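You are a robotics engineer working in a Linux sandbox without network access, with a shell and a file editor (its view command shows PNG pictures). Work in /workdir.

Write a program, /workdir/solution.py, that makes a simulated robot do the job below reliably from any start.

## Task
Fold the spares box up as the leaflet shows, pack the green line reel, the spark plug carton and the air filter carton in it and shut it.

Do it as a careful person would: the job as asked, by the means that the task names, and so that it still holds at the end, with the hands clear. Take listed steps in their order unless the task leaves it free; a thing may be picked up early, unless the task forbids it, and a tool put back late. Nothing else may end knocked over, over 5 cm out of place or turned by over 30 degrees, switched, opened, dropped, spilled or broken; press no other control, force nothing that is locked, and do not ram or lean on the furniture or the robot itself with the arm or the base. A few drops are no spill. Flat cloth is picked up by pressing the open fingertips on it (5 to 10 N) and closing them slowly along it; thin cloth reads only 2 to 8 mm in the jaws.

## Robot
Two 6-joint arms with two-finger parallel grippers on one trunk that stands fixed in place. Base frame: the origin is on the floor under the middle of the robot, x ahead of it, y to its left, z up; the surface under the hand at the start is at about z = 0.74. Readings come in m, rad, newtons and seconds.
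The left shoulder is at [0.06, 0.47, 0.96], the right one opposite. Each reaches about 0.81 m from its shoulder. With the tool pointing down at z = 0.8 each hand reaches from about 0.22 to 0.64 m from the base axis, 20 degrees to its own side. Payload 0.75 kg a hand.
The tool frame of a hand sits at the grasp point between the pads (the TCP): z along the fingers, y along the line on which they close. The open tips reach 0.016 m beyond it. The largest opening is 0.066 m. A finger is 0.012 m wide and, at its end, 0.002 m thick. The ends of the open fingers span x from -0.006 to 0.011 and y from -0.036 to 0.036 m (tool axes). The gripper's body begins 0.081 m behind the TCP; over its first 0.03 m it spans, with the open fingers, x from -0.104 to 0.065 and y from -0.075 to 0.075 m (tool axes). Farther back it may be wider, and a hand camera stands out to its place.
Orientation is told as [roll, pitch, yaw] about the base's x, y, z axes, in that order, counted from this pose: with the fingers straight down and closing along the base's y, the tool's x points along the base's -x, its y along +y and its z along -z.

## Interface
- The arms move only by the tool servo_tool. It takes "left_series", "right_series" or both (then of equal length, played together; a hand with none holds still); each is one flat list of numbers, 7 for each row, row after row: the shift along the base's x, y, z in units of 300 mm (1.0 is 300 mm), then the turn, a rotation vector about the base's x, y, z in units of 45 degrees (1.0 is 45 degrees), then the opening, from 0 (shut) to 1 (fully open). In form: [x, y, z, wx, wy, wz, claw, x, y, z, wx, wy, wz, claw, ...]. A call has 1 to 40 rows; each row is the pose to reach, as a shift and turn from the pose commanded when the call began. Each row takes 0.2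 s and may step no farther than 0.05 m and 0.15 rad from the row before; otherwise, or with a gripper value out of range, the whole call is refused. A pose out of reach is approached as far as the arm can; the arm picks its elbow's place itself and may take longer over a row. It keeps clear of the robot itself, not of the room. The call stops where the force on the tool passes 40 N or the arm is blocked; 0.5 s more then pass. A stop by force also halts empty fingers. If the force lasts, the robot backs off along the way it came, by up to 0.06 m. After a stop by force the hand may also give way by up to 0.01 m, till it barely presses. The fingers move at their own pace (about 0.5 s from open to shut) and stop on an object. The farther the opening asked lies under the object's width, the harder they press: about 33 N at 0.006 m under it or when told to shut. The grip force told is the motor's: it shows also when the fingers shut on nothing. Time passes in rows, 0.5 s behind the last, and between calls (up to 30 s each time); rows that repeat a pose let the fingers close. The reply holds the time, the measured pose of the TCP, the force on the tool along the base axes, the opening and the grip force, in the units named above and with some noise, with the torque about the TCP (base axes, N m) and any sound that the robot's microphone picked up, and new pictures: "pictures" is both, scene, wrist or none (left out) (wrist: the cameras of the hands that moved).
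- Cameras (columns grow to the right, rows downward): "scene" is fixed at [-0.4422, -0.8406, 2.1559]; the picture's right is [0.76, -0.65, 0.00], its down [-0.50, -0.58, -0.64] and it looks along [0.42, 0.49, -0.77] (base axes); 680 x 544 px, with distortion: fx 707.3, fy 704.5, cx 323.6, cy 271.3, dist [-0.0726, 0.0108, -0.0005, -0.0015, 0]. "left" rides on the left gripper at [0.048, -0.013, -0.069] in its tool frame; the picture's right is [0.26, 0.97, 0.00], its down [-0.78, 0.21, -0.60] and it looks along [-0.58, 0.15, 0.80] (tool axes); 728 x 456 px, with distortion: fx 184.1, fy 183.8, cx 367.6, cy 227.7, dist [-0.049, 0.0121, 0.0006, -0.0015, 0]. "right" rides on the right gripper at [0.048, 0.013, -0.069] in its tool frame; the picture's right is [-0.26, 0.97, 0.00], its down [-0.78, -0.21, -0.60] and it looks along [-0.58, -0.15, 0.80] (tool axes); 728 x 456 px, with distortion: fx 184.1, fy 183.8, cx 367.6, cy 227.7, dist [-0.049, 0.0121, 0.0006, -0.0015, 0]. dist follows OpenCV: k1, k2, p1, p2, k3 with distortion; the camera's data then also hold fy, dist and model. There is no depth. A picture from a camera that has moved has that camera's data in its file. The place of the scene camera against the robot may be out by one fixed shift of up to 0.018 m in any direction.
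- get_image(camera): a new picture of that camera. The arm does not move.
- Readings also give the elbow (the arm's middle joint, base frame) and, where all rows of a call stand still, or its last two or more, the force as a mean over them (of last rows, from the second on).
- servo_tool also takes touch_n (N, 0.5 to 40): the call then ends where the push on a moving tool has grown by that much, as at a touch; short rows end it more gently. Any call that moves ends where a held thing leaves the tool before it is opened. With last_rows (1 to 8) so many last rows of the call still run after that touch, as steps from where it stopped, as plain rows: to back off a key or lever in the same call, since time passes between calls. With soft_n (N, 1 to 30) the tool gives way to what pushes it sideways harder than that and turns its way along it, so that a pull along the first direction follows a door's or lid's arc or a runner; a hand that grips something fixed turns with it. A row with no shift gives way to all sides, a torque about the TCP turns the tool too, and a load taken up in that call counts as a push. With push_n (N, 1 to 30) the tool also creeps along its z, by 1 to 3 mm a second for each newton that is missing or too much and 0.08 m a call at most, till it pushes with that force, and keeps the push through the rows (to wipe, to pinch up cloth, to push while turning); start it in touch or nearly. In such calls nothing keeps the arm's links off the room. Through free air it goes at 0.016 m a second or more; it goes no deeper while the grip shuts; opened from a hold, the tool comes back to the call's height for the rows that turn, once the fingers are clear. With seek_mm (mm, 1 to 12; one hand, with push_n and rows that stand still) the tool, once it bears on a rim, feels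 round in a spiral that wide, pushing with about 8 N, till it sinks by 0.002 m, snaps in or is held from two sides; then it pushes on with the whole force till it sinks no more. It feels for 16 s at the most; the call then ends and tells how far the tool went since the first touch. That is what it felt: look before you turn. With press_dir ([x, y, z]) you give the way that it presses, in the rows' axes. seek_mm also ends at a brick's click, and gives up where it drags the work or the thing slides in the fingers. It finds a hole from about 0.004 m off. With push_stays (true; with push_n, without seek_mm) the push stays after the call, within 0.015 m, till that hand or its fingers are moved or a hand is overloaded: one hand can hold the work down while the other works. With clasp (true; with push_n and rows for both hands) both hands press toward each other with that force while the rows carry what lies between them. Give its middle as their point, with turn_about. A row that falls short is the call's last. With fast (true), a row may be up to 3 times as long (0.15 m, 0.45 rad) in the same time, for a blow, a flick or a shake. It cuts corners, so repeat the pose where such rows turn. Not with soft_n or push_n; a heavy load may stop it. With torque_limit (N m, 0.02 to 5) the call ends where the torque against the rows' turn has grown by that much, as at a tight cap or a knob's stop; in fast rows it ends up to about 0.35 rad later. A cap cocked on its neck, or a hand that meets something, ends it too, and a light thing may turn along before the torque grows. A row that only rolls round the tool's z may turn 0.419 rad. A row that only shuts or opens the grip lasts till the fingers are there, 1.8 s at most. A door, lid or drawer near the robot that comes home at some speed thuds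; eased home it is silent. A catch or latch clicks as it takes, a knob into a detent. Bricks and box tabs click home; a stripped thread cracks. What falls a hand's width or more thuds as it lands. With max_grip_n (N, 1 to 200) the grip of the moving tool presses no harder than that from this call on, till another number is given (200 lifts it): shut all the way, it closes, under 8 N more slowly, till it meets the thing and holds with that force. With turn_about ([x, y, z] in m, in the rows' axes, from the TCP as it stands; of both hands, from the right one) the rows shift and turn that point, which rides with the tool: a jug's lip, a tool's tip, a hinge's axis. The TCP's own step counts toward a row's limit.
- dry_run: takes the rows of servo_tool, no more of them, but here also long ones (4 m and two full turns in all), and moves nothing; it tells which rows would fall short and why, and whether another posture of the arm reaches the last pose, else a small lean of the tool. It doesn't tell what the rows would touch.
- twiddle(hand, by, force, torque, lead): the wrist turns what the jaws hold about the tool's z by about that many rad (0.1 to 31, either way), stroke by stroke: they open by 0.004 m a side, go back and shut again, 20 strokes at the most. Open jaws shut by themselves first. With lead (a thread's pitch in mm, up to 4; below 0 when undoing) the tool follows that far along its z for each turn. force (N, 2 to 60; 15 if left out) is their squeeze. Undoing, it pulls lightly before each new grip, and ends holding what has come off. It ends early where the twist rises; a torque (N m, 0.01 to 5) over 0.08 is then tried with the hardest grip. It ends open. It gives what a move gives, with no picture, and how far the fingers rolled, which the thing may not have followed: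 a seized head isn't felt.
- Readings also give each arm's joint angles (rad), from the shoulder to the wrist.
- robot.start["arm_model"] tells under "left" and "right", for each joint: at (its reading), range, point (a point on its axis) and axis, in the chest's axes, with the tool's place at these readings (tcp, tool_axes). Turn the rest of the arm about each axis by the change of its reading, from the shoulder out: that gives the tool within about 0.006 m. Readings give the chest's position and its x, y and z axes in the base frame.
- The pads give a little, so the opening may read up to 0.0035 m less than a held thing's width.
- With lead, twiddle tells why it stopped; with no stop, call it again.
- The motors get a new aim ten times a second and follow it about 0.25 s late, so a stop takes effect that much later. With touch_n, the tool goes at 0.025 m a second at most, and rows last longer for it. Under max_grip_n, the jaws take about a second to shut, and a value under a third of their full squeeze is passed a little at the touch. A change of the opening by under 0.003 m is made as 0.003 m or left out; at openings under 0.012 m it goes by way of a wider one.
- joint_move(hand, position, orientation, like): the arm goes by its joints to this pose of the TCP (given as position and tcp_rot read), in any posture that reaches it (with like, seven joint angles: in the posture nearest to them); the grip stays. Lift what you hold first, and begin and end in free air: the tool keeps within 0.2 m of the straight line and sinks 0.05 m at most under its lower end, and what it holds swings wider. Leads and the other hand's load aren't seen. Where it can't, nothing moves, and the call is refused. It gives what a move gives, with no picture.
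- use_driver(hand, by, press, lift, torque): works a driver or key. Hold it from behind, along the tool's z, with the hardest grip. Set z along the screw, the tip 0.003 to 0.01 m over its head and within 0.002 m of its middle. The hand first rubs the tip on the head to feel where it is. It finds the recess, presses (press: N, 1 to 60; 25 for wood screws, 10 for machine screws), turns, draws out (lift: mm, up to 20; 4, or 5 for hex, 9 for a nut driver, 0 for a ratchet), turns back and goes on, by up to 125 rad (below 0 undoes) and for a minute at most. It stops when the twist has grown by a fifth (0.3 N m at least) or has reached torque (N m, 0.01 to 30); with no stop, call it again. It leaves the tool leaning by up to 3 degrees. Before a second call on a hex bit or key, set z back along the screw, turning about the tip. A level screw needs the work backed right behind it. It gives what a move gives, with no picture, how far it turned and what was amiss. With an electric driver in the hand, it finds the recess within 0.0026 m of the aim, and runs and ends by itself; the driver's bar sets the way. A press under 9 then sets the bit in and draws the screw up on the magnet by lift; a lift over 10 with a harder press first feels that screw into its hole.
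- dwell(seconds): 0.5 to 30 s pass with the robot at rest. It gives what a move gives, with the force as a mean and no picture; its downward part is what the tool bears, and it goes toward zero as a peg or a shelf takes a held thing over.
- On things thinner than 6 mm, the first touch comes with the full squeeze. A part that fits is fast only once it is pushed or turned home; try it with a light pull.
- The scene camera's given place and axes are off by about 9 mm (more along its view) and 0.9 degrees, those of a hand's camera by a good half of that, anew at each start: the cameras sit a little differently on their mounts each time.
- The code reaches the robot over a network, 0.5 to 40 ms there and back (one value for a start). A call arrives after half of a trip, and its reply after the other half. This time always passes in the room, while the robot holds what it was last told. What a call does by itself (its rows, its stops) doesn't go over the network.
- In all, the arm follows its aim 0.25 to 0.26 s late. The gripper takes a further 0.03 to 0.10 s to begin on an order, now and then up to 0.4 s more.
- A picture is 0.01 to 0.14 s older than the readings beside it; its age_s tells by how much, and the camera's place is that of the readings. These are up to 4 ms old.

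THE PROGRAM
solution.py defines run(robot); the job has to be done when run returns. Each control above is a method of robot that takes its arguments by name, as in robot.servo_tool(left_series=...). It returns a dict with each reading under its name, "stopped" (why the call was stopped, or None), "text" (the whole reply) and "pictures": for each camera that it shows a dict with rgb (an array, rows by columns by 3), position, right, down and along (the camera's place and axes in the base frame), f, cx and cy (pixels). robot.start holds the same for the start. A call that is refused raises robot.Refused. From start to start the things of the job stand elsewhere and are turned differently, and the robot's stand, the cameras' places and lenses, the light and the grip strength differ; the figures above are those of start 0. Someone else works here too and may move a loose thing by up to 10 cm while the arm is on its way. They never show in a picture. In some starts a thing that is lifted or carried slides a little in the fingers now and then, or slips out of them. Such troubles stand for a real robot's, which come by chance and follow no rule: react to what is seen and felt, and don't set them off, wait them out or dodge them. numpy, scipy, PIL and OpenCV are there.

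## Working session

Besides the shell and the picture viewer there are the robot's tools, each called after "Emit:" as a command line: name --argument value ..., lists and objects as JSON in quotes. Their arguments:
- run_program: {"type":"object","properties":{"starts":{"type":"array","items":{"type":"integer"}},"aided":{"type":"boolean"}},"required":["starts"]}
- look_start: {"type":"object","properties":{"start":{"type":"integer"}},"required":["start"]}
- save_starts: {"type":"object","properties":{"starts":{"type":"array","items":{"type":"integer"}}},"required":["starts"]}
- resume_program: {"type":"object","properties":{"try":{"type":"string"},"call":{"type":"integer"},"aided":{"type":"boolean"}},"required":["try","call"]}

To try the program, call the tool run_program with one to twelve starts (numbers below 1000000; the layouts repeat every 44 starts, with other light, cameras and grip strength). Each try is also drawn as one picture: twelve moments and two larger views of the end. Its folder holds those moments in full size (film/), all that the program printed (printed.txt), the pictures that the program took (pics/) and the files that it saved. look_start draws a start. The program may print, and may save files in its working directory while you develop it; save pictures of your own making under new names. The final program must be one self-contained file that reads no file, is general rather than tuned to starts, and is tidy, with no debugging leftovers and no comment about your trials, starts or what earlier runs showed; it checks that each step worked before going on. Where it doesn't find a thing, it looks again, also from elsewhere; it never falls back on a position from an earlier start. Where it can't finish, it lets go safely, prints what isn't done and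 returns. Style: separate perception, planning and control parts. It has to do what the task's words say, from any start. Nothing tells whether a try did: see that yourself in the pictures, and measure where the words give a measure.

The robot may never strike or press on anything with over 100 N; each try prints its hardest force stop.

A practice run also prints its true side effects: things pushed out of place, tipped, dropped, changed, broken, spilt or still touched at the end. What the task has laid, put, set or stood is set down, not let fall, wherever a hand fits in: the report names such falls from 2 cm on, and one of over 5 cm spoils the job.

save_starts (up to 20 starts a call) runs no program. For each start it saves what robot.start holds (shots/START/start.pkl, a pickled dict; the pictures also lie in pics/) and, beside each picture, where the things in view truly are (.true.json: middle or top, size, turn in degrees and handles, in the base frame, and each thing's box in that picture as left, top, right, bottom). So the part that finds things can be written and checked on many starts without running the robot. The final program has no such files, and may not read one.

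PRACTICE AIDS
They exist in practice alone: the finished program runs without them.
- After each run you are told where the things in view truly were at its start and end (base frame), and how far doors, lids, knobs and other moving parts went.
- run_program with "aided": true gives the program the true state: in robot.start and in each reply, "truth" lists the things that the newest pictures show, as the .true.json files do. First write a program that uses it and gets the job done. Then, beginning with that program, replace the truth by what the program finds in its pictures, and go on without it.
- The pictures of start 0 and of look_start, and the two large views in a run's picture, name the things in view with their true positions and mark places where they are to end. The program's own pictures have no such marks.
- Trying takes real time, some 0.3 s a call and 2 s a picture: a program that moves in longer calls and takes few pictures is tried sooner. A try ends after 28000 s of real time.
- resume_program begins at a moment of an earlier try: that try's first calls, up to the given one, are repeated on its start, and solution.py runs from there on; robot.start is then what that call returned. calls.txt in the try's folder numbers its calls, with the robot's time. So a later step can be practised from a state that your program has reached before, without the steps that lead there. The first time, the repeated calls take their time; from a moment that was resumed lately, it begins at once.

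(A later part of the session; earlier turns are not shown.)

```bash
cd /workdir && cat p/2_perception.py
```

```text
# ======================================================================================================
# Perception: the hands' cameras, the box, the table and the spares
# ======================================================================================================

class View:
    """One picture of a hand's camera, undistorted, with the arm's joint readings and with colour cues."""

    def __init__(self, picture, camera, q):
        self.camera, self.q = camera, q
        self.K = np.array([[picture['f'], 0, picture['cx']], [0, picture['fy'], picture['cy']], [0, 0, 1.]])
        rgb = cv2.undistort(np.ascontiguousarray(picture['rgb']), self.K, np.array(picture['dist'], float))
        self.size = rgb.shape[:2]
        self.colour = cv2.GaussianBlur(rgb.astype(np.float32), (0, 0), 0.7)
        logs = np.log(self.colour + 4)
        self.light = self.colour.max(-1)
        self.red, self.blue = logs[..., 0] - logs[..., 1], logs[..., 2] - logs[..., 1]
        if camera.table_tint is None:
            greenish = (np.abs(self.red + 0.25) < 0.18) & (np.abs(self.blue + 0.15) < 0.25) & (self.light > 60)
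            camera.table_tint = [np.median(cue[greenish]) for cue in (self.red, self.blue, self.light)]
        red, blue, light = camera.table_tint
        self.table = ((self.red < 0.55 * red) & (self.red > red - 0.22) & (np.abs(self.blue - blue) < 0.17)
                      & (self.light > 0.35 * light))
        self.card = (self.red > 0.3 * red) & (self.red < red + 0.7) & (self.blue < blue + 0.1) & (self.light > 45)
        self.evidence = self.card.astype(np.float32) - self.table

    def pose(self, joint_error):
        return self.camera.kinematics.forward(self.q + joint_error) @ self.camera.mount

    def project(self, points):
        return points[..., :2] / np.maximum(points[..., 2:], 1e-3) * self.K[[0, 1], [0, 1]] + self.K[:2, 2]

    def on_level(self, pose, pixels, height):
        """Where the pixels' rays meet a level plane; rays that never do land far away."""
        xy = (np.asarray(pixels, float) - self.K[:2, 2]) / self.K[[0, 1], [0, 1]]
        rays = np.concatenate([xy, np.ones_like(xy[..., :1])], -1) @ pose[:3, :3].T
        return pose[:2, 3] + rays[..., :2] * (height - pose[2, 3]) / np.minimum(rays[..., 2:], -1e-3)

    def inside(self, pixels, margin=0):
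        return np.all((pixels >= margin) & (pixels < vec(*self.size[::-1]) - 1 - margin), -1)


def sample(image, pixels):
    """The image at a two-dimensional array of pixels; 0 outside."""
    pixels = np.clip(pixels, -9, 9999).astype(np.float32)
    return cv2.remap(image.astype(np.float32, copy=False), pixels[..., 0], pixels[..., 1], cv2.INTER_LINEAR)


def normals(pixels, ahead):
    tangent = ahead - pixels
    return tangent[:, ::-1] * (1, -1) / (np.linalg.norm(tangent, axis=1, keepdims=True) + 1e-9)


def find_borders(pixels, normal, reach, inside, outside, cue):
    """Along each normal, the offset of the nearest step from one mask to another, placed where the cue has
    fallen half way; and whether there is one."""
    steps = np.arange(-reach - 3, reach + 3.1, 0.5)
    inside, outside, cue = (sample(image, pixels[:, None] + normal[:, None] * steps[:, None])
                            for image in (inside, outside, cue))
    middle = (cue[:, :-13] + cue[:, 13:]) / 2
    before, after = cue[:, 6:-7] - middle, cue[:, 7:-6] - middle
    good = (inside[:, :-13] > 0.5) & (outside[:, 13:] > 0.5) & (before >= 0) & (after < 0)
    offset = steps[6:-7] + 0.5 * before / np.maximum(before - after, 1e-3)
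    best = np.arange(len(good)), np.argmin(np.where(good, np.abs(offset), 1e3), 1)
    return offset[best], good[best]


def robust_step(residual, jacobian, scale, state, trust=1.):
    """One reweighted Gauss-Newton step and its covariance, for a state in units of its prior spread."""
    weight = np.full(len(residual), trust / scale ** 2)
    for _ in range(6):
        normal = (jacobian.T * weight) @ jacobian + np.eye(len(state))
        step = np.linalg.solve(normal, (jacobian.T * weight) @ residual - state)
        weight = trust / scale ** 2 / (1 + ((residual - jacobian @ step) / (0.6 * scale)) ** 2) ** 1.5
    return step, np.linalg.inv(normal)


class Camera:
    """A hand's camera: how it sits on the tool and in what colour it shows the table."""

    # The fingers as the camera sees them (tool x, outward from the pad, tool z), the one on its side first.
    FINGERS = np.array([[(15.4, 8.7, -10), (9.5, 0, 15.4), (-0.9, -0.1, 15.4), (-7.2, 1.4, -10)],
                        [(14.9, 8.3, -10), (9.3, -0.6, 15.4), (-0.9, -0.5, 15.4), (-8.2, 0.7, -10)]])

    def __init__(self, hand, kinematics, picture, tool):
        self.hand, self.kinematics, self.table_tint = hand, kinematics, None
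        u, _, vt = np.linalg.svd(np.array([picture['right'], picture['down'], picture['along']], float).T)
        self.mount = self.told_mount = inverse(tool) @ frame(u @ vt, picture['position'])

    def finger_outlines(self):
        points, along, side = [], [], np.sign(self.told_mount[1, 3])
        spacings = np.linspace(0, .9, 10), np.linspace(.2, .8, 6), np.linspace(.1, 1, 10)
        for sign, outline in zip((side, -side), self.FINGERS):
            corners = (outline + (0, FULL_OPENING / 2, 0)) * (1, sign, 1) * MM
            for a, b, shares in zip(corners, corners[1:], spacings):
                points += [a + (b - a) * share for share in shares]
                along += [unit(b - a)] * len(shares)
        return np.array(points), np.array(along)

    def calibrate(self, views):
        """Corrects the mount by where the fully open fingers show; they are what is dark in all the views.
        Returns the share of their outline that fits."""
        points, along = self.finger_outlines()
        light = np.max([view.light for view in views], 0)

        def mount(x):
            return frame(self.told_mount[:3, :3] @ rot(x[3:] * 0.01), self.told_mount[:3, 3] + x[:3] * 4 * MM)

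        def seen(x, points):
            return views[0].project(apply(inverse(mount(x)), points))

        def fit(x, dark):
            for reach in (24, 16, 10, 6, 3, 2, 2):
                pixels = seen(x, points)
                normal = normals(pixels, seen(x, points + along * 1e-4))
                middle = np.repeat(pixels.reshape(2, -1, 2).mean(1), len(pixels) // 2, 0)
                normal *= np.sign(np.sum((pixels - middle) * normal, 1, keepdims=True))
                offset, found = find_borders(pixels, normal, reach, dark, ~dark, -light)
                jacobian = np.stack([np.sum((seen(x + d, points) - pixels) * normal, 1) / 1e-3
                                     for d in np.eye(6) * 1e-3], 1)
                step, _ = robust_step(offset[found], jacobian[found], max(0.7, reach / 3), x)
                x = x + step
            return np.mean(found & (np.abs(offset - jacobian @ step) < 0.7)), x

        guesses = np.r_[np.zeros((1, 6)), np.eye(3, 6) * 1.5, np.eye(3, 6) * -1.5]
        share, x = max((fit(x, light < level) for level in (105, 85, 125, 65, 150) for x in guesses),
                       key=lambda result: result[0])
        self.mount = mount(x)
        return share


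def fill(mask, view, polygon):
    """Draws a polygon given in the camera's frame, as far as it lies before the lens."""
    near, kept = 0.012, []
    for a, b in zip(polygon, np.roll(polygon, -1, 0)):
        if a[2] >= near:
            kept.append(a)
        if (a[2] >= near) != (b[2] >= near):
            kept.append(a + (b - a) * (near - a[2]) / (b[2] - a[2]))
    if len(kept) > 2:
        cv2.fillPoly(mask, [np.round(view.project(np.array(kept)) * 8).astype(np.int32)], 1, shift=3)


def card_mask(view, box_in_camera, angles):
    mask = np.zeros(view.size, np.uint8)
    for name, place in panel_frames(angles).items():
        outline = np.array(PANELS[name].outline, float)
        for height in (-FACE, FACE):
            fill(mask, view, apply(box_in_camera @ place, np.c_[outline, np.full(len(outline), height)] * MM))
    return mask


def silhouette(view, box_in_camera, angles):
    """The flat points on the card's outer contour, their panels, pixels and outward normals in the picture."""
    def seen(shift):
        return view.project(apply(box_in_camera, folded(angles, OUTLINE + shift)))

    pixels = seen(0)
    normal = normals(pixels, seen(OUTLINE_ALONG * 1e-4))
    normal *= np.sign(np.sum((seen(np.cross(OUTLINE_ALONG, UP) * MM) - pixels) * normal, 1, keepdims=True))
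    rise = seen(UP * FACE * MM) - pixels
    face = np.sign(np.sum(rise * normal, 1, keepdims=True))
    points, pixels = OUTLINE + face * UP * FACE * MM, pixels + face * rise
    beyond = sample(card_mask(view, box_in_camera, angles), pixels[:, None] + normal[:, None] * vec(2.5, 4)[:, None])
    keep = view.inside(pixels, 5) & (apply(box_in_camera, folded(angles))[:, 2] > 0.02) & (beyond.max(1) < 0.3)
    return points[keep], OUTLINE_OWNER[keep], pixels[keep], normal[keep]


class Belief:
    """A Kalman filter over the box's place, its crease angles and the errors of the arms' joint readings.

    A reading's error has a lasting part, and play that is new at each look."""

    PLACE, ANGLES = np.arange(3), np.arange(3, 17)
    OFFSET = {'left': np.arange(17, 23), 'right': np.arange(23, 29)}
    PLAY = {'left': np.arange(29, 35), 'right': np.arange(35, 41)}
    OFFSET_SPREAD = vec(15, 12, 12, 35, 35, 35) * 1e-3
    PLAY_SPREAD = vec(3, 3, 4, 8, 8, 8) * 1e-3

    def __init__(self):
        self.mean = np.zeros(41)
        self.cov = np.diag(np.r_[0.02, 0.02, 0.1, np.full(14, 0.7), np.tile(self.OFFSET_SPREAD, 2),
                                 np.tile(self.PLAY_SPREAD, 2)] ** 2)

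    def copy(self):
        other = Belief()
        other.mean, other.cov = self.mean.copy(), self.cov.copy()
        return other

    @property
    def place(self):
        return self.mean[self.PLACE]

    @property
    def box(self):
        return level_frame(*self.place, TABLE + FACE * MM)

    @property
    def angles(self):
        return dict(zip(CREASES, self.mean[self.ANGLES]))

    def joint_error(self, hand):
        return self.mean[self.OFFSET[hand]] + self.mean[self.PLAY[hand]]

    def camera_pose(self, view):
        return view.pose(self.joint_error(view.camera.hand))

    def box_in_camera(self, view):
        return inverse(self.camera_pose(view)) @ self.box

    def reset(self, index, mean, spread):
        self.mean[index] = mean
        self.cov[index], self.cov[:, index] = 0, 0
        self.cov[index, index] = np.square(spread)

    def expect_place(self, place):
        self.reset(self.PLACE, place, (0.015, 0.015, 0.08))

    def expect_angles(self, angles, spread=4.):
        for name, angle in angles.items():
            self.reset(self.ANGLES[CREASES.index(name)], angle, spread)

    def unsettle(self):
        """A hand has touched the box, which may have shifted and flexed."""
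        self.expect_place(self.place)
        self.cov[self.ANGLES, self.ANGLES] += np.where(self.mean[self.ANGLES] > 8, 2., 0.5) ** 2

    def fit(self, view, unknown=()):
        """Takes in the contour of the card against the table, leaving out what hangs on unknown creases.
        Returns how many contour points agree."""
        hand = view.camera.hand
        self.reset(self.PLAY[hand], 0, self.PLAY_SPREAD)
        prior, root = self.mean, np.linalg.cholesky(self.cov)
        left_out = np.array([hangs_on(name, unknown) for name in PANELS])
        cue, x = view.colour[..., 0] - view.colour[..., 1], np.zeros(len(prior))
        for reach in (32, 24, 16, 10, 6, 4, 3, 2):
            points, owner, pixels, normal = silhouette(view, self.box_in_camera(view), self.angles)
            if len(points) < 10:
                self.mean = prior
                return 0
            offset, found = find_borders(pixels, normal, reach, view.card, view.table, cue)
            found &= ~left_out[owner]
            jacobian = self.contour_jacobian(view, points[found], owner[found], normal[found]) @ root
            step, spread = robust_step(offset[found], jacobian, max(1., reach / 3), x, trust=0.3)
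            x = x + step
            self.mean = prior + root @ x
        self.cov = root @ spread @ root.T + np.diag(np.diag(self.cov)) * 1e-6
        return int(np.sum(np.abs(offset[found] - jacobian @ step) < 1))

    def contour_jacobian(self, view, points, owner, normal):
        def outward(belief):
            pixels = view.project(apply(belief.box_in_camera(view), folded(belief.angles, points, owner)))
            return np.sum(pixels * normal, 1)

        hand, start = view.camera.hand, outward(self)
        jacobian = np.zeros((len(points), len(self.mean)))
        for index in np.r_[self.PLACE, self.ANGLES, self.OFFSET[hand]]:
            other = self.copy()
            other.mean[index] += 1e-5
            jacobian[:, index] = (outward(other) - start) / 1e-5
        jacobian[:, self.PLAY[hand]] = jacobian[:, self.OFFSET[hand]]
        return jacobian

    def contradiction(self, view):
        """The share of the card's expected area in which the picture plainly shows the table."""
        mask = cv2.erode(card_mask(view, self.box_in_camera(view), self.angles), np.ones((7, 7))) > 0
        return view.table[mask].sum() / (np.abs(view.evidence[mask]).sum() + 500)


def search_box(belief, views, places):
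    """Of the places (x, y, yaw), a few distinct ones at which the card and the table around it are seen best."""
    angles = belief.angles
    centres = np.array([[*np.mean(panel.outline, 0), 0] for panel in PANELS.values()]) * MM
    on_card = folded(angles, (0.75 * OUTLINE + 0.25 * centres[OUTLINE_OWNER]))[::6]
    rim = folded(angles)
    rim, outward = rim[::4], np.cross(OUTLINE_ALONG, UP)[::4]
    around = rim + outward * 12 * MM
    around = around[np.linalg.norm(around[:, None, :2] - rim[:, :2], axis=2).min(1) > 11 * MM] * (1, 1, 0)
    flat = cv2.convexHull((rim[:, :2] / MM).astype(np.float32))
    around = around[[cv2.pointPolygonTest(flat, tuple(point[:2] / MM), True) < 0 for point in around]]
    points, weights = np.r_[on_card, around], np.r_[np.ones(len(on_card)), np.full(len(around), -2.)]
    scores = np.zeros(len(places))
    for view in views:
        to_camera = inverse(belief.camera_pose(view))
        evidence = cv2.GaussianBlur(view.evidence, (0, 0), 2)
        for part in np.array_split(np.arange(len(places)), len(places) // 4000 + 1):
            heights = np.broadcast_to(points[:, 2:] + TABLE, (len(part), len(points), 1))
            world = np.concatenate([placed(places[part], points), heights], -1)
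            scores[part] += sample(evidence, view.project(apply(to_camera, world))) @ weights
    best = []
    for _ in range(6):
        best.append(places[np.argmax(scores)])
        apart = places - best[-1]
        scores[(np.hypot(apart[:, 0], apart[:, 1]) < 0.04) & (np.cos(apart[:, 2]) > cos(20))] = -np.inf
    return best


def locate_box(belief, views, places):
    """The belief with the box where its contour fits best, and the number of contour points that agree."""
    results = []
    for place in search_box(belief, views, places):
        trial = belief.copy()
        trial.expect_place(place)
        results.append((trial, sum(trial.fit(view) for view in views)))
    return max(results, key=lambda result: result[1])


def flat_map():
    """The flat blank at one pixel a mm, each panel drawn in its number (from 1 on)."""
    image = np.zeros((600, 600), np.uint8)
    for number, panel in enumerate(PANELS.values(), 1):
        cv2.fillPoly(image, [np.round(np.add(panel.outline, 300)).astype(np.int32)], number)
    return image


FLAT_MAP = flat_map()


def cast(rays, box_in_camera, angles, chosen, behind=(0, np.inf)):
    """For each ray the number of the first of the chosen panels that it meets, and at what depth."""
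    numbers, depths = behind
    for index, place in enumerate(panel_frames(angles).values()):
        if chosen[index]:
            to_panel = inverse(box_in_camera @ place)
            along = rays @ to_panel[:3, :3].T
            depth = -to_panel[2, 3] / (along[:, 2] + 1e-9)
            u, v = np.clip((to_panel[:2, 3] + along[:, :2] * depth[:, None]) / MM + 300.5, 0, 599).astype(int).T
            met = (FLAT_MAP[v, u] == index + 1) & (depth > 0) & (depth < depths)
            numbers, depths = np.where(met, index + 1, numbers), np.where(met, depth, depths)
    return numbers, depths


def misfits(belief, view, options, table):
    """For each set of angles, the area (mm2) of the picture that it fails to explain. Each panel should show as
    card of an even brightness, and what lies beside the panels as table."""
    moving = np.array([hangs_on(name, options[0]) for name in PANELS])
    box, options = belief.box_in_camera(view), [{**belief.angles, **option} for option in options]
    reached = apply(box, np.concatenate([folded(angles)[moving[OUTLINE_OWNER]] for angles in options]))
    first, last = np.clip(np.percentile(view.project(reached), (0, 100), 0) + [[-8], [8]], 0, vec(*view.size[::-1]) - 1)
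    pixels = grid(*(np.arange(a, b, 1.5) for a, b in zip(first, last))).astype(int)
    evidence, shade = view.evidence[pixels[:, 1], pixels[:, 0]], np.log(view.light[pixels[:, 1], pixels[:, 0]] + 15)
    over_table = table.rim_distance(view.on_level(belief.camera_pose(view), pixels, TABLE)) > 0.01
    rays = np.c_[(pixels - view.K[:2, 2]) / view.K[[0, 1], [0, 1]], np.ones(len(pixels))]
    fixed, areas = cast(rays, box, belief.angles, ~moving), []
    for angles in options:
        numbers = cast(rays, box, angles, moving, fixed)[0] + np.zeros(len(rays), int)
        cost = np.where(numbers > 0, evidence < 0, (evidence > 0) * np.where(over_table, 1, 0.3))
        for number in np.unique(numbers[(numbers > 0) & (evidence > 0)]):
            on = (numbers == number) & (evidence > 0)
            cost[on] = np.minimum(((shade[on] - np.median(shade[on])) / 0.25) ** 2, 0.8) + 0.08 * moving[number - 1]
        areas.append(cost.sum())
    return np.array(areas) * (1.5 * np.linalg.norm(reached.mean(0)) / view.K[0, 0] / MM) ** 2


def choose_angles(belief, views, options, table, credit):
    """Of several sets of crease angles, the one that explains the pictures best; the first has some credit (mm2)."""
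    areas = sum(misfits(belief, view, options, table) for view in views)
    areas[0] -= credit
    return options[np.argmin(areas)]


class TableMap:
    """Where the table is, and where other things stand on it."""

    CELL, CORNER, SHAPE = 0.004, vec(0.1, -0.66), (170, 300)

    def __init__(self, belief, views):
        cells = self.CORNER + grid(*(np.arange(n) for n in self.SHAPE)).reshape(*self.SHAPE, 2) * self.CELL
        points = np.dstack([cells, np.full(self.SHAPE, TABLE)])
        green = np.zeros(self.SHAPE, bool)
        for view in views:
            green |= sample(view.table, view.project(apply(inverse(belief.camera_pose(view)), points))) > 0.9
        free = cv2.morphologyEx(green.astype(np.uint8), cv2.MORPH_OPEN, np.ones((3, 3)))
        self.draw(free, apply(belief.box, folded(belief.angles)), 3)
        _, labels, stats, _ = cv2.connectedComponentsWithStats(free)
        self.free = (labels == 1 + np.argmax(stats[1:, cv2.CC_STAT_AREA])).astype(np.uint8)
        self.top = cv2.fillConvexPoly(np.zeros_like(free), cv2.convexHull(cv2.findNonZero(self.free)), 1)
        self.to_rim = self.signed_distance(self.top)
        self.update_obstacles()

    def draw(self, image, points, margin):
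        hull = cv2.convexHull(np.round((points[:, :2] - self.CORNER) / self.CELL).astype(np.int32)[:, ::-1].copy())
        cv2.fillConvexPoly(image, hull, 1)
        cv2.polylines(image, [hull], True, 1, 2 * margin)

    def signed_distance(self, mask):
        inside, outside = (cv2.distanceTransform(m.astype(np.uint8), cv2.DIST_L2, 5) for m in (mask > 0, mask == 0))
        return np.minimum(inside - outside, 99) * self.CELL

    def update_obstacles(self):
        taken = cv2.morphologyEx(self.top - self.free * self.top, cv2.MORPH_OPEN, np.ones((5, 5)))
        self.to_obstacle = self.signed_distance(taken == 0)

    def discount(self, spares):
        """The spares are kept track of by themselves, so they are no obstacles of the map."""
        for name, place in spares.items():
            self.draw(self.free, apply(place, spare_corners(name)), 7)
        self.update_obstacles()

    def look_up(self, distances, points):
        cell = np.clip(np.round((points[..., :2] - self.CORNER) / self.CELL), 0, vec(*self.SHAPE) - 1).astype(int)
        return distances[cell[..., 0], cell[..., 1]]

    def rim_distance(self, points):
        return self.look_up(self.to_rim, points)

    def obstacle_distance(self, points):
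        return self.look_up(self.to_obstacle, points)


def spare_blobs(view, name):
    """The pixels of each patch in the spare's colour, with the print and glare that belong to it."""
    red, blue = view.red - view.camera.table_tint[0], view.blue - view.camera.table_tint[1]
    pale = (view.light > 110) & (red > 0.06) & (blue > np.minimum(0.07, -0.04 - view.camera.table_tint[1]))
    surely, likely = {REEL: ((red < -0.2) & (blue < -0.2), (red < -0.12) & (blue < -0.12)),
                      PLUG: ((blue > 0.33) & (red < 0.1), (blue > 0.22) & (red < 0.2) | pale & (red < 0.3)),
                      FILTER: ((red > 0.55) & (blue > -0.1), (red > 0.4) & (blue > -0.12) | pale & (blue < 0.25))}[name]
    mask = cv2.morphologyEx(((surely | likely) & (view.light > 45)).astype(np.uint8), cv2.MORPH_OPEN, np.ones((3, 3)))
    labels = cv2.connectedComponents(cv2.dilate(mask, np.ones((3, 3))))[1] * mask
    seeds = np.bincount(labels[surely], minlength=1)
    return [np.argwhere(labels == label)[:, ::-1] for label in np.flatnonzero(seeds >= 12) if label]


def find_spare(view, pose, name, table, floor=TABLE):
    """The spare's frame and how badly its shape fits (m), or None. Pose is the camera's."""
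    corners, to_camera = spare_corners(name), inverse(pose)
    directions = np.c_[cos(np.arange(0, 360, 15)), sin(np.arange(0, 360, 15))]
    results = []
    for pixels in spare_blobs(view, name):
        middle = view.on_level(pose, pixels.mean(0), floor + 0.012)
        if len(pixels) < 60 or table.rim_distance(middle) < 0 or not view.inside(pixels, 2).all():
            continue
        extent = (pixels @ directions.T).max(0) + 0.5
        scale = apply(to_camera, vec(*middle, floor))[2] / view.K[0, 0]

        def misfit(x):
            seen = view.project(apply(to_camera @ level_frame(*x, floor), corners))
            return ((seen @ directions.T).max(0) - extent) * scale

        fits = [least_squares(misfit, (*middle, yaw), loss='soft_l1', f_scale=MM, x_scale=(MM, MM, 0.03))
                for yaw in (np.arange(4) * np.pi / 4 if name != REEL else [0])]
        best = min(fits, key=lambda fit: fit.cost)
        results.append((level_frame(*best.x, floor), float(np.sqrt(np.mean(best.fun ** 2)))))
    return min(results, key=lambda result: result[1], default=None)


def see_spare(belief, view, name, table):
    """Like find_spare, for a spare that lies on the table or on the floor of the box."""
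    sighting = find_spare(view, belief.camera_pose(view), name, table)
    if sighting and np.all(np.abs((inverse(belief.box) @ sighting[0])[:2, 3]) < (0.08, 0.07)):
        return find_spare(view, belief.camera_pose(view), name, table, TABLE + CARD * MM)
    return sighting


def nearest_alike(name, place, earlier):
    """Of the frames that describe a spare equally well, the one turned most like an earlier one."""
    turn = rotvec(place[:3, :3] @ earlier[:3, :3].T)[2]
    turn = 0 if name == REEL else (turn + np.pi / 2) % np.pi - np.pi / 2
    return frame(rot(UP * turn) @ earlier[:3, :3], place[:3, 3])


def track_box(belief, views, table, outcomes=(), credit=0):
    """The belief after new pictures. Outcomes are the sets of angles that some creases may have taken meanwhile."""
    for lost in (False, True):
        trial = belief.copy()
        if lost:
            around = grid(*[np.arange(-0.12, 0.121, 0.012)] * 2, np.radians(np.arange(-42, 43, 6)))
            trial = locate_box(trial, views, trial.place + around)[0]
        if outcomes:
            probe = trial.copy()
            for view in views:
                probe.fit(view, unknown=outcomes[0])
            trial.expect_place(probe.place)
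            trial.expect_angles(choose_angles(probe, views, outcomes, table, credit))
        support = sum(trial.fit(view) for view in views)
        if support >= 25 and max(trial.contradiction(view) for view in views) < 0.04:
            return trial
    raise Trouble('the box does not look as expected')
```

```bash
cd /workdir && sed -n 1,290p p/3_planning.py
```

```text
# ======================================================================================================
# Planning: the fingers' ways for each fold, where the box has to lie, and how to move the spares
# ======================================================================================================

Way = namedtuple('Way', 'pose width force')


def stance(yaw=0, lean=0, tilt=0):
    """A hand that points down, turned by yaw. Lean tips its top away from its camera's side, about the line on
    which the fingers close; tilt tips it along that line, so that the finger of the same sign is the lower."""
    return Rotation.from_euler('yxz', (lean, -tilt, yaw), degrees=True).as_matrix() @ TOOL_DOWN


def way(point, rotation, width=0, finger=0, force=(0, 0, 0)):
    """The fingertips' middle, or the tip of finger 1 or -1, at a point, pushing with a force (N)."""
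    tip = TIP + vec(0, finger * width / 2, 0) * MM
    return Way(frame(rotation, vec(*point) * MM - rotation @ tip), width, vec(*force))


def raised(target, height, width=None):
    pose = frame(origin=UP * height * MM) @ target.pose
    return Way(pose, target.width if width is None else width, np.zeros(3))


def in_frame(base, target):
    return Way(base @ target.pose, target.width, base[:3, :3] @ target.force)


def sweep(first, last, step):
    return np.linspace(first, last, int(np.ceil(abs(last - first) / step)) + 1)[1:]


Hold = namedtuple('Hold', 'hand way')


def hold(hand, point, lean, width=60, force=(0, 0, -24)):
    """A hand that keeps the box in place with its two fingertips, leaning to its own side."""
    return Hold(hand, way(point + UP * 4 * sin(lean), stance(90 * OWN_SIDE[hand], lean), width, force=force))


class Step:
    """A step of the folding: who works and who holds, the angles that it should leave and the least that will do."""

    hand, hold, result, least = 'right', None, {}, {}

    @property
    def name(self):
        return next(iter(self.result))

    @property
    def focus(self):
        return {'near': -1, 'far': 1}.get(self.name.split()[0], 0)

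    def done(self, angles):
        return all(angles[name] >= angle for name, angle in self.least.items())

    def outcomes(self):
        """The sets of angles that the step may leave, whether it worked or not; the likeliest comes first."""
        return [self.result] + [{self.name: angle} for angle in range(0, 125, 3)]

    def key_ways(self):
        return []

    def needs(self):
        """The hands' poses for which there must be room."""
        return [(self.hand, target) for target in self.key_ways()] + [self.hold]


class Flick(Step):
    """Lifts a flat panel: one finger presses against its cut edge and carries that up along its arc.

    The finger's place is given as its distance out from the hinge and its height."""

    LIFT, ENOUGH = 52, 6.5

    def __init__(self, hinge, out, length, rotation):
        self.hinge, self.out, self.length, self.rotation = vec(*hinge), vec(*out), length, rotation
        self.finger = np.sign(rotation[:2, 1] @ self.out)

    def at(self, distance, height, push=0, press=0, width=FULL_OPENING):
        return way((*(self.hinge + self.out * distance), height), self.rotation, width, self.finger,
                   (*(-self.out * push), -press))

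    def hover(self):
        return self.at(self.length, 65)

    def place_of(self, tip):
        return (tip[:2] - self.hinge) @ self.out, tip[2]

    def counter(self, push):
        """The holding hand's force; the table's friction takes the rest of the push."""
        return self.hold.way.force + vec(*self.out, 0) * 0.6 * push

    def preload(self, distance, floor, push):
        """The push is built up with the tip firmly on the table, along which it then slides to the edge."""
        return [self.at(distance - 1, floor, push * share, push - relief)
                for share, relief in ((0.3, 7), (1, 3), (1, 3), (1, 5), (1, 7), (1, 8.5), (1, 8.5))]

    def lifting(self, edge, touch, push):
        """The arc of the edge, begun from where the finger touches it."""
        start = np.degrees(np.arcsin(edge[1] / self.length))
        return [self.at(*(touch + self.length * vec(cos(a) - cos(start), sin(a) - sin(start))), push)
                for a in sweep(start, self.LIFT, 4)]

    def leaving(self):
        return [self.at(self.length + 4, self.length * sin(self.LIFT)), self.hover()]


class Bend(Flick):
    """A panel that is flicked up and then swept far over, since card springs back by two fifths."""

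    def __init__(self, crease, hinge, out, length, rotation, holder, peak, result, least):
        super().__init__(hinge, out, length, rotation)
        self.crease, self.hold, self.peak = crease, holder, peak
        self.result, self.least, self.radius = {crease: result}, {crease: least}, length - 9

    def edge(self, angles):
        angle = max(angles[self.crease], 0)
        return self.length * cos(angle) + FACE * sin(angle), self.length * sin(angle)

    def lifted_outcomes(self):
        return [{self.crease: angle} for angle in range(0, 70, 2)]

    def on_face(self, angle, pushing=1):
        width = np.interp(angle, (90, 130), (FULL_OPENING, 30))
        return self.at(self.radius * cos(angle) + FACE * sin(angle), self.radius * sin(angle) - FACE * cos(angle),
                       5 * sin(angle) * pushing, max(-6 * cos(angle), 0) * pushing, width)

    def sweep_over(self, angles, peak):
        distance, height = self.edge(angles)
        low, start = max(height - 12, 0), max(angles[self.crease], 0)
        rising = [self.at(self.length * cos(a), min(self.radius, self.length * sin(a) - height + low), 5)
                  for a in np.arange(start, 86, 8)]
        return [self.at(distance + 5, low), self.at(distance, low, 2)] + rising + [
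            self.on_face(a) for a in sweep(80, peak, 10)]

    def let_go(self, peak):
        free = self.result[self.crease] - 12
        outside = self.length * cos(free) + 3
        return [self.on_face(a, 0) for a in sweep(peak, free, 20)] + [self.at(outside, 42), self.at(outside, 80)]

    def key_ways(self):
        return [self.at(self.length + 5, 0, 13), self.on_face(self.peak)]


class Side(Bend):
    """A side wall. Far over, its ears meet the flat end walls and are bent outward."""

    def __init__(self, word, holder, tilt, peak):
        s = 1 if word == 'far' else -1
        super().__init__(f'{word} side', (81.5 * s, -45), (s, 0), 45.5, stance(-90, 15, tilt * s), holder, peak, 84, 74)
        self.ears = f'{word} front ear', f'{word} back ear'

    def outcomes(self):
        return [{**option, **dict.fromkeys(self.ears, ear)} for option in super().outcomes()
                for ear in ((-7, -22, -37) if 80 < option[self.crease] < 100 else (0,))]


class Ear(Step):
    """An ear, gripped by its faces and swung far round its crease."""

    OPENING = 56

    def __init__(self, word, end, holder):
        self.side, self.crease, self.hold = f'{word} side', f'{word} {end} ear', holder
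        self.u, self.v = 1 if word == 'far' else -1, 1 if end == 'front' else -1
        self.hand, self.grip, self.peak, result, least = {
            'front': ('left', (25, 33), 152, 86, 72), 'back': ('right', (30, 42), 168, 93, 87)}[end]
        self.result, self.least = {self.crease: result}, {self.crease: least}
        self.rotation = rot((0, self.u * np.pi / 2, 0)) @ stance(-90 * self.u * self.v)
        self.shoulder = unit(vec(min(-0.6 * self.u, 0), OWN_SIDE[self.hand], 0))

    def at(self, side, angle, width=0):
        place = panel_frames({self.side: side, self.crease: angle})[self.crease]
        point = apply(place, vec(self.u * (81.5 + self.grip[0]), self.v * (68.3 + self.grip[1]), 0) * MM) / MM
        upright = place[:3, :3] @ self.rotation
        return way(point, upright @ rot((0, np.radians(14) * (upright[:, 0] @ -self.shoulder), 0)), width)

    def outcomes(self):
        return super().outcomes() + [{self.crease: angle} for angle in range(-40, 0, 8)]

    def key_ways(self):
        return [self.at(86, 8, self.OPENING)] + [self.at(86, angle) for angle in (45, 90, 125, self.peak)]


class FrontWall(Flick):
    """The front wall is raised and its inner wall rolled over the ears, pinched there, and pressed home.

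    A crease softens once it has been bent far, and then takes up all further bending. So the inner wall is first
    gripped by its faces and led along a way that bends its own crease, and then the front wall's."""

    ENOUGH, PARTS = 11, ('front', 'top', 'inner')
    hand, hold = 'left', hold('right', (0, -50, FACE), 28)
    result, least = {'front': 90, 'top': 90, 'inner': 90}, {'front': 84, 'top': 75}

    def __init__(self):
        super().__init__((0, 120), (0, 1), 45, stance(tilt=12))

    def bent(self, *angles):
        return dict(zip(self.PARTS, angles))

    def edge(self, angles):
        _, v, z = panel_point('inner', angles, 0, 165)
        return v - self.hinge[1], max(z, 0)

    def lifted_outcomes(self):
        return [self.bent(0, 0.3 * angle, 0.7 * angle) for angle in range(0, 56, 3)]

    def creased_outcomes(self):
        return [self.bent(front, top, inner) for front in (36, 0, 10, 20, 30, 50, 60, 70)
                for top, inner in ((5, 55), (5, 35), (20, 69), (45, 65), (65, 5))]

    def outcomes(self):
        return [self.result, self.bent(5, 82, 8)] + self.creased_outcomes() + self.lifted_outcomes()[::2]

    @staticmethod
    def is_creased(angles):
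        return angles['front'] > 16 and angles['inner'] > 28

    def gripping(self, angles, width=0, distance=18, force=(0, 0, 0)):
        _, v, z = panel_point('inner', self.bent(*angles), 0, 123.5 + distance)
        return way((0, v, z), stance(tilt=90 - sum(angles)), width, force=force)

    def graspable(self, angles):
        """If the inner wall is still low, the lower finger will wedge it up this far."""
        front, top, inner = (angles[name] for name in self.PARTS)
        return front, top, max(inner, 48 - front - top)

    def reaching(self, angles):
        return [self.gripping(self.graspable(angles), width, distance)
                for width, distance in ((FULL_OPENING, 72), (FULL_OPENING, 37), (30, 19))]

    def creasing(self):
        """The push keeps the narrow top strip flat on the table while the inner wall is turned up."""
        return ([self.gripping((0, 0, 48))] + [self.gripping((0, 0, inner), force=(0, 9, -15)) for inner in sweep(41, 108, 7)]
                + [self.gripping((front, 0, 108 - front), force=(0, -6 * sin(front), -5 * sin(front)))
                   for front in sweep(0, 70, 7)])

    def releasing(self):
        return [self.gripping((36, 4, 54), *grip) for grip in ((0, 18), (34, 18), (34, 18), (34, 70))]

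    @staticmethod
    def roller(v, z, tilt, outer=0, press=0):
        """The inner finger at (v, z) with the outer one as far out as given."""
        width = np.clip((outer - v) / cos(tilt), 0, 64)
        return way((40, v, z), stance(0, 15, tilt), width, -1, (0, 0, -press))

    def on_inner(self, front, inner, off=0):
        """Close to the inner wall's crease, where a push raises the front wall rather than bending that crease."""
        _, v, z = panel_point('inner', {'front': front, 'top': 3 + front / 12, 'inner': inner}, 0, 141, -2.4 - off)
        return self.roller(v, z, 30, v + np.interp(front, (40, 70), (0, 52)))

    def entry(self, angles):
        """From above to behind the inner wall."""
        behind = self.on_inner(angles['front'], angles['inner'] + angles['top'] - 6, 14)
        return [raised(behind, 45), behind]

    def rise(self, angles):
        return [self.on_inner(front, max(angles['inner'], 55)) for front in np.linspace(angles['front'], 90, 9)]

    def roll(self):
        return [self.roller(*point) for point in ((48, 55, 30, 82), (43, 48, 30, 77), (41, 40, 30, 75, 2),
                                                  (44, 32, 28, 74, 3), (51, 25, 25, 74, 4))]

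    @staticmethod
    def pinch():
        """The hand comes upright with its fingers told to shut on the double wall."""
        return [way((40, 73, 16), stance(0, 15, tilt), width, 1, (0, 0, -press))._replace(width=0)
                for tilt, press, width in ((25, 5, 18), (25, 5, 18), (15, 8, 13), (5, 10, 9), (0, 8, 9))]

    @staticmethod
    def on_ridge(height, press=0, width=0):
        return way((-55, 66, height), stance(-90, 15, -8), width, force=(0, -0.1 * press, -press))

    def key_ways(self):
        return [self.at(self.length + 5, 0, 13), self.gripping((70, 0, 38)), self.roll()[2], self.pinch()[-1]]

    def needs(self):
        return super().needs() + [('right', self.on_ridge(47, 30))]


def on_lid(back, lid, distance, tilt, off=0, push=0, press=0):
    """The shut right fingertips on the lid's outside, at a distance from its hinge."""
    point = panel_point('lid', {'back': back, 'lid': lid}, 0, -116.5 - distance, -FACE - off)
    return way(point, stance(tilt=-tilt), force=(0, push, -press))


class BackWall(Step):
```

```bash
cd /workdir && sed -n 291,560p p/3_planning.py
```

```text
    """The lid is lifted by its flap. The fingers then get in under it and lever the back wall up."""

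    hold = hold('left', (0, 66, 48), 38, 50, (0, -4, -15))
    result, least = {'back': 44, 'lid': 35}, {'back': 30}

    def outcomes(self):
        return [self.result] + [{'back': back, 'lid': lid} for back in range(0, 65, 8) for lid in range(0, 62, 6)]

    @staticmethod
    def round_lid(angles):
        return [on_lid(angles['back'], angles['lid'], *point) for point in ((175, 35, -35), (160, 45, 20))]

    @staticmethod
    def on_flap(angles, lid, width=0, beyond=0, give=0):
        bent = {'back': angles['back'], 'lid': lid, 'flap': angles['flap'] - give}
        point = panel_point('flap', bent, 0, -263.5 - beyond)
        return way(point, stance(tilt=angles['back'] + lid + angles['flap'] - 90), width)

    def lift(self, angles):
        return [self.on_flap(angles, lid, give=lid / 4) for lid in sweep(angles['lid'], 60, 5)]

    def lower(self, angles):
        return ([self.on_flap(angles, lid) for lid in (48, 38, 28)] + [self.on_flap(angles, 28, 24)] * 2
                + [self.on_flap(angles, 28, 24, 46)])

    @staticmethod
    def creep_under(angles):
        """On the way down the lid rests on the fingers' flank; their tips would drag on it."""
        lid = min(angles['lid'], 45)
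        return [on_lid(*point) for point in ((angles['back'], lid, 120, 45, 14), (2, max(lid, 35), 115, 45, 6),
                                             (4, 48, 110, 47), (6, 47, 75, 48), (6, 46, 35, 48))]

    @staticmethod
    def lever():
        return [on_lid(back, np.interp(back, (50, 90), (54, 48)), 35, 48, 0, 5 * sin(back + 25), -5 * cos(back + 25))
                for back in sweep(2, 92, 7)]

    @staticmethod
    def let_go():
        return [on_lid(back, lid, 35, 48) for back, lid in ((75, 45), (60, 42), (45, 36))] + [on_lid(45, 36, 70, 48, 15)]

    def key_ways(self):
        flat = {'back': 0, 'lid': 0, 'flap': 66}
        return [self.on_flap(flat, 0, 22), self.on_flap(flat, 60), self.creep_under(flat)[-1], self.lever()[-1]]

    def needs(self):
        packing = [('left', way((u, v, 6), stance(90, 14))) for u, v, _ in SLOTS.values()]
        return super().needs() + packing + [('right', Shut.pressing(91, 12)), ('left', Shut.on_top(48))]


class Shut(Step):
    """The right hand pushes the lid over; the left one straddles the front wall and guides the flap in."""

    GRIP = 40
    result, least = {'back': 90, 'lid': 90}, {'back': 82, 'lid': 83}

    def outcomes(self):
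        return [self.result] + [{'back': back, 'lid': lid} for back in range(45, 91, 9) for lid in range(36, 86, 6)]

    @staticmethod
    def guide(v, z, tilt, width=0):
        return way((0, v, z), stance(tilt=tilt), width, 1)

    def approach(self, angles, off):
        return on_lid(angles['back'], angles['lid'], self.GRIP, 48, off)

    def swing(self, angles):
        backs = np.r_[angles['back'], sweep(min(angles['back'], 90), 91, 7)]
        lids = np.maximum(angles['lid'], np.interp(backs, (49, 70, 78, 85, 91), (40, 45, 48, 53, 61)))
        return [on_lid(back, lid, self.GRIP, np.interp(back, (62, 91), (48, 44)), push=np.interp(back, (49, 70), (0, 2)))
                for back, lid in zip(backs, lids)]

    @classmethod
    def pressing(cls, lid, press):
        return on_lid(91, lid, cls.GRIP, 41, push=3, press=press)

    def is_down(self, tip, lid):
        return tip[2] < panel_point('lid', {'back': 90, 'lid': lid}, 0, -116.5 - self.GRIP, -FACE)[2]

    @staticmethod
    def on_top(height, press=0):
        return way((0, 52, height), stance(tilt=30), force=(0, 0, -press))


def wing(word, s, holder, tilt):
    return Bend(f'{word} wing', (77 * s, -180), (s, 0), 38, stance(-90, 14, tilt * s), holder,
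                peak=155, result=95, least=86)


FOLDS = [
    Side('far', hold('left', (-45, -38, FACE), 28), tilt=12, peak=152),
    Side('near', hold('left', (25, -32, FACE), 33, 44), tilt=8, peak=144),
    Ear('far', 'front', hold('right', (0, -45, FACE), 25, force=(0, 0, -18))),
    Ear('near', 'front', hold('right', (0, -45, FACE), 25, force=(0, 0, -18))),
    FrontWall(),
    Ear('far', 'back', hold('left', (-25, 13, FACE), 25, 40, (0, 0, -18))),
    Ear('near', 'back', hold('left', (25, 13, FACE), 25, 40, (0, 0, -18))),
    wing('far', 1, hold('left', (-25, -152, FACE), 33), 12),
    wing('near', -1, hold('left', (15, -152, FACE), 33, 48), 8),
    Bend('flap', (0, -249.5), (0, -1), 36.8, stance(tilt=-12), hold('left', (0, -135, FACE), 33),
         peak=112, result=65, least=54),
    BackWall(),
]


class Room:
    """Tells how much room there is for the box and the hands, on this table and within the arms' reach."""

    REACH = 0.585
    BENCH_CORNER = 0.165, 0.835
    LEAFLET_SLOPE, LEAFLET_TOP = 0.55, 0.27

    def __init__(self, table, kinematics):
        self.table, self.kinematics = table, kinematics

    def for_hand(self, hand, target, places, height):
        """The least margin (m) of a way, for each place (x, y, yaw) of the frame in which it is given."""
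        spheres = hand_spheres(target.pose, target.width)
        xy, z, radius = placed(places, spheres), spheres[:, 2] + height, spheres[:, 3]
        shoulder = self.kinematics[hand].shoulder
        reach = self.REACH - np.hypot(np.linalg.norm(xy[:, -1] - shoulder[:2], axis=1), z[-1] - shoulder[2])
        x_over, z_over = xy[..., 0] - self.BENCH_CORNER[0], z - self.BENCH_CORNER[1]
        bench = np.where(z_over > 0, np.hypot(np.maximum(x_over, 0), z_over), x_over) - radius - 0.013
        foot = xy - np.outer(z - TABLE, (self.LEAFLET_SLOPE, 0))
        beside_leaflet = (xy[..., 0] > 0.42) & (foot[..., 0] > 0.36) & (z - radius < TABLE + self.LEAFLET_TOP)
        leaflet = np.where(beside_leaflet, self.table.obstacle_distance(foot) - radius - 0.004, 1)
        on_table = np.where(z < TABLE + 0.012, self.table.rim_distance(xy) - 0.006, 1)
        return np.min([reach, bench.min(1), leaflet.min(1), on_table.min(1)], 0)

    def for_step(self, step, angles, places, spares):
        card = folded(angles)[::5]
        xy = placed(places, card)
        margins = [np.where(xy[..., 0] > 0.3, self.table.obstacle_distance(xy) - 0.004, 1).min(1),
                   self.table.rim_distance(xy).min(1)]
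        margins += [np.linalg.norm(xy - spare[:2, 3], axis=2).min(1) - 0.045 for spare in spares.values()]
        return np.min(margins + [self.for_hand(*need, places, TABLE + FACE * MM) for need in step.needs()], 0)

    def place_for(self, steps, angles, place, spares):
        """Where the box should lie for the first of the steps and for as many more as can be; None if it may stay."""
        places = np.r_[place[None], grid(np.arange(0.3, 0.46, 0.005), np.arange(-0.1, 0.09, 0.01),
                                         np.radians(np.arange(-14, 15, 2)))]
        margin = self.for_step(steps[0], angles, places, spares)
        if margin[0] >= min(0, margin.max() - 0.005):
            return None
        for step, following in zip(steps, steps[1:]):
            angles = {**angles, **step.result}
            further = np.minimum(margin, self.for_step(following, angles, places, spares))
            if further.max() < 0.008:
                break
            margin = further
        effort = np.abs(places[:, 2]) + np.linalg.norm((places - place)[:, :2], axis=1)
        return places[np.argmax(np.minimum(margin, 0.03) - 0.02 * effort)]

    def front_line(self, steps, angles, place):
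        """How far to the left the card will reach while it is folded."""
        farthest = placed(place[None], folded(angles))[..., 1].max()
        for k, step in enumerate(steps):
            better = self.place_for(steps[k:], angles, place, {})
            place = place if better is None else better
            farthest = max(farthest, placed(place[None], folded(angles))[..., 1].max())
            angles = {**angles, **step.result}
        return farthest

    def drag_stance(self, hand, points):
        """A stance that leans towards the shoulder by as much as it takes to reach all these points."""
        farthest = max(self.kinematics[hand].shoulder[:2] - points[:, :2], key=np.linalg.norm)
        lean = np.arcsin(np.clip((np.linalg.norm(farthest) - self.REACH + 0.02) / 0.223, sin(15), sin(50)))
        return rot(np.cross(UP, (*unit(farthest), 0)) * lean) @ TOOL_DOWN


def drag_spots(angles):
    """Where the two hands press on the card to slide it."""
    lies_flat = max(angles[name] for name in ('front', 'top', 'inner')) < 5
    return {'left': vec(0, 140 if lies_flat else 5, FACE), 'right': vec(0, -165, FACE)}


def rest_way(hand, place, focus):
    """Where a hand waits, with a view of the box's near side (focus -1), its middle or its far side (1)."""
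    x = np.clip(place[0] + np.interp(focus, (-1, 0, 1), (-0.035, -0.01, 0.03)), 0.3, 0.44)
    y = max(place[1] + 0.17, 0.12) if hand == 'left' else np.clip(place[1] - 0.22, -0.28, -0.15)
    lean = np.interp(focus, (-1, 0, 1), (20, 8, 0))
    return way(vec(x, y, TABLE + 0.17) / MM, stance(0, lean, 15 * OWN_SIDE[hand]), FULL_OPENING)


def survey_way(hand, far):
    point = vec(0.44 if far else 0.3, 0.15 if hand == 'left' else -0.18, TABLE + 0.2)
    return way(point / MM, stance(lean=-15 * far), FULL_OPENING)


SLOTS = {REEL: (-30, -27, 0), PLUG: (36, -5, 90), FILTER: (-30, 23, 0)}


def slot_frame(box, name):
    u, v, yaw = SLOTS[name]
    return box @ level_frame(u * MM, v * MM, np.radians(yaw), FACE * MM)


def is_packed(box, name, spare):
    corners = apply(inverse(box) @ spare, spare_corners(name)) / MM
    return np.abs(corners[:, 0]).max() < 72 and -62 < corners[:, 1].min() and corners[:, 1].max() < 54


Carry = namedtuple('Carry', 'grip size target')


class Carrier:
    """Chooses how the left hand takes a spare, so that it fits in both where it takes it and where it puts it."""

    def __init__(self, room, belief, spares):
        self.room, self.spares = room, spares
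        inward = np.cross(UP, OUTLINE_ALONG)
        sheets = [folded(belief.angles, OUTLINE + inward * depth * MM)[::2] for depth in (0, 15)]
        self.card = apply(belief.box, np.concatenate(sheets))
        self.standing = self.card[self.card[:, 2] > TABLE + 0.008]

    @staticmethod
    def grips(name):
        """Ways of holding a spare, in its own frame, each with the size between the fingers; the plainest first."""
        length, width, _ = SIZES[name]
        yaws = {REEL: np.arange(0, 360, 30), PLUG: (0, 180), FILTER: (0, 90, 180, 270)}[name]
        choices = sorted(grid(yaws, np.arange(-35, 36, 7), (0, -7, 7)), key=lambda c: abs(c[1] - 7) + 4 * abs(c[2]))
        for yaw, lean, tilt in choices:
            rotation, size = stance(yaw, lean, tilt), length if yaw % 180 else width
            yield way((*(rotation[:2, 2] * 6), 6 + 5 * sin(abs(lean))), rotation, min(size + 24, FULL_OPENING)), size

    def fits(self, name, target, width):
        target = target._replace(width=width)
        others = [apply(place, spare_corners(other)) for other, place in self.spares.items() if other != name]
        points = np.concatenate([self.standing] + others)
        for height in (0, 30, 60):
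            lifted = raised(target, height)
            if self.room.for_hand('left', lifted, np.zeros((1, 3)), 0)[0] < 0.002:
                return False
            if len(points) and clearance(hand_spheres(lifted.pose, width), np.c_[points, np.zeros(len(points))]) < 0.003:
                return False
        arm = self.room.kinematics['left']
        q, miss = arm.posture(target.pose, arm.home)
        return miss < MM and abs(q[5]) < 2.9

    def plan(self, name, targets):
        """A carry to the first of the target frames that can be served, or None."""
        turns = [frame(rot(UP * turn)) for turn in np.radians(np.arange(0, 360, 30 if name == REEL else 180))]
        grips = [(grip, size) for grip, size in self.grips(name)
                 if self.fits(name, in_frame(self.spares[name], grip), grip.width)][:40]
        for target in targets:
            for grip, size in grips:
                for turned in sorted((target @ turn for turn in turns), key=lambda t: gap(t, self.spares[name])[1]):
                    if self.fits(name, in_frame(turned, grip), size + 10):
                        return Carry(grip, size, turned)
        return None

    def parking_frames(self, name, line):
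        """Free places on the table beyond a line in y, the handiest first."""
        spots, here = grid(np.arange(0.26, 0.56, 0.01), np.arange(line, 0.45, 0.01)), self.spares[name]
        margins = [self.room.table.rim_distance(spots) - 0.045, self.room.table.obstacle_distance(spots) - 0.05,
                   np.linalg.norm(spots[:, None] - self.card[:, :2], axis=2).min(1) - 0.06]
        margins += [np.linalg.norm(spots - place[:2, 3], axis=1) - 0.085
                    for other, place in self.spares.items() if other != name]
        cost = (np.linalg.norm(spots - here[:2, 3], axis=1) + np.abs(spots[:, 0] - 0.38)
                - 10 * np.minimum(np.min(margins, 0), 0))
        frames, yaw = [], rotvec(here[:3, :3])[2]
        for _ in range(8):
            best = spots[np.argmin(cost)]
            frames += [level_frame(*best, yaw + turn, TABLE) for turn in (0, np.pi / 2)]
            cost[np.linalg.norm(spots - best, axis=1) < 0.025] = np.inf
        return frames
```

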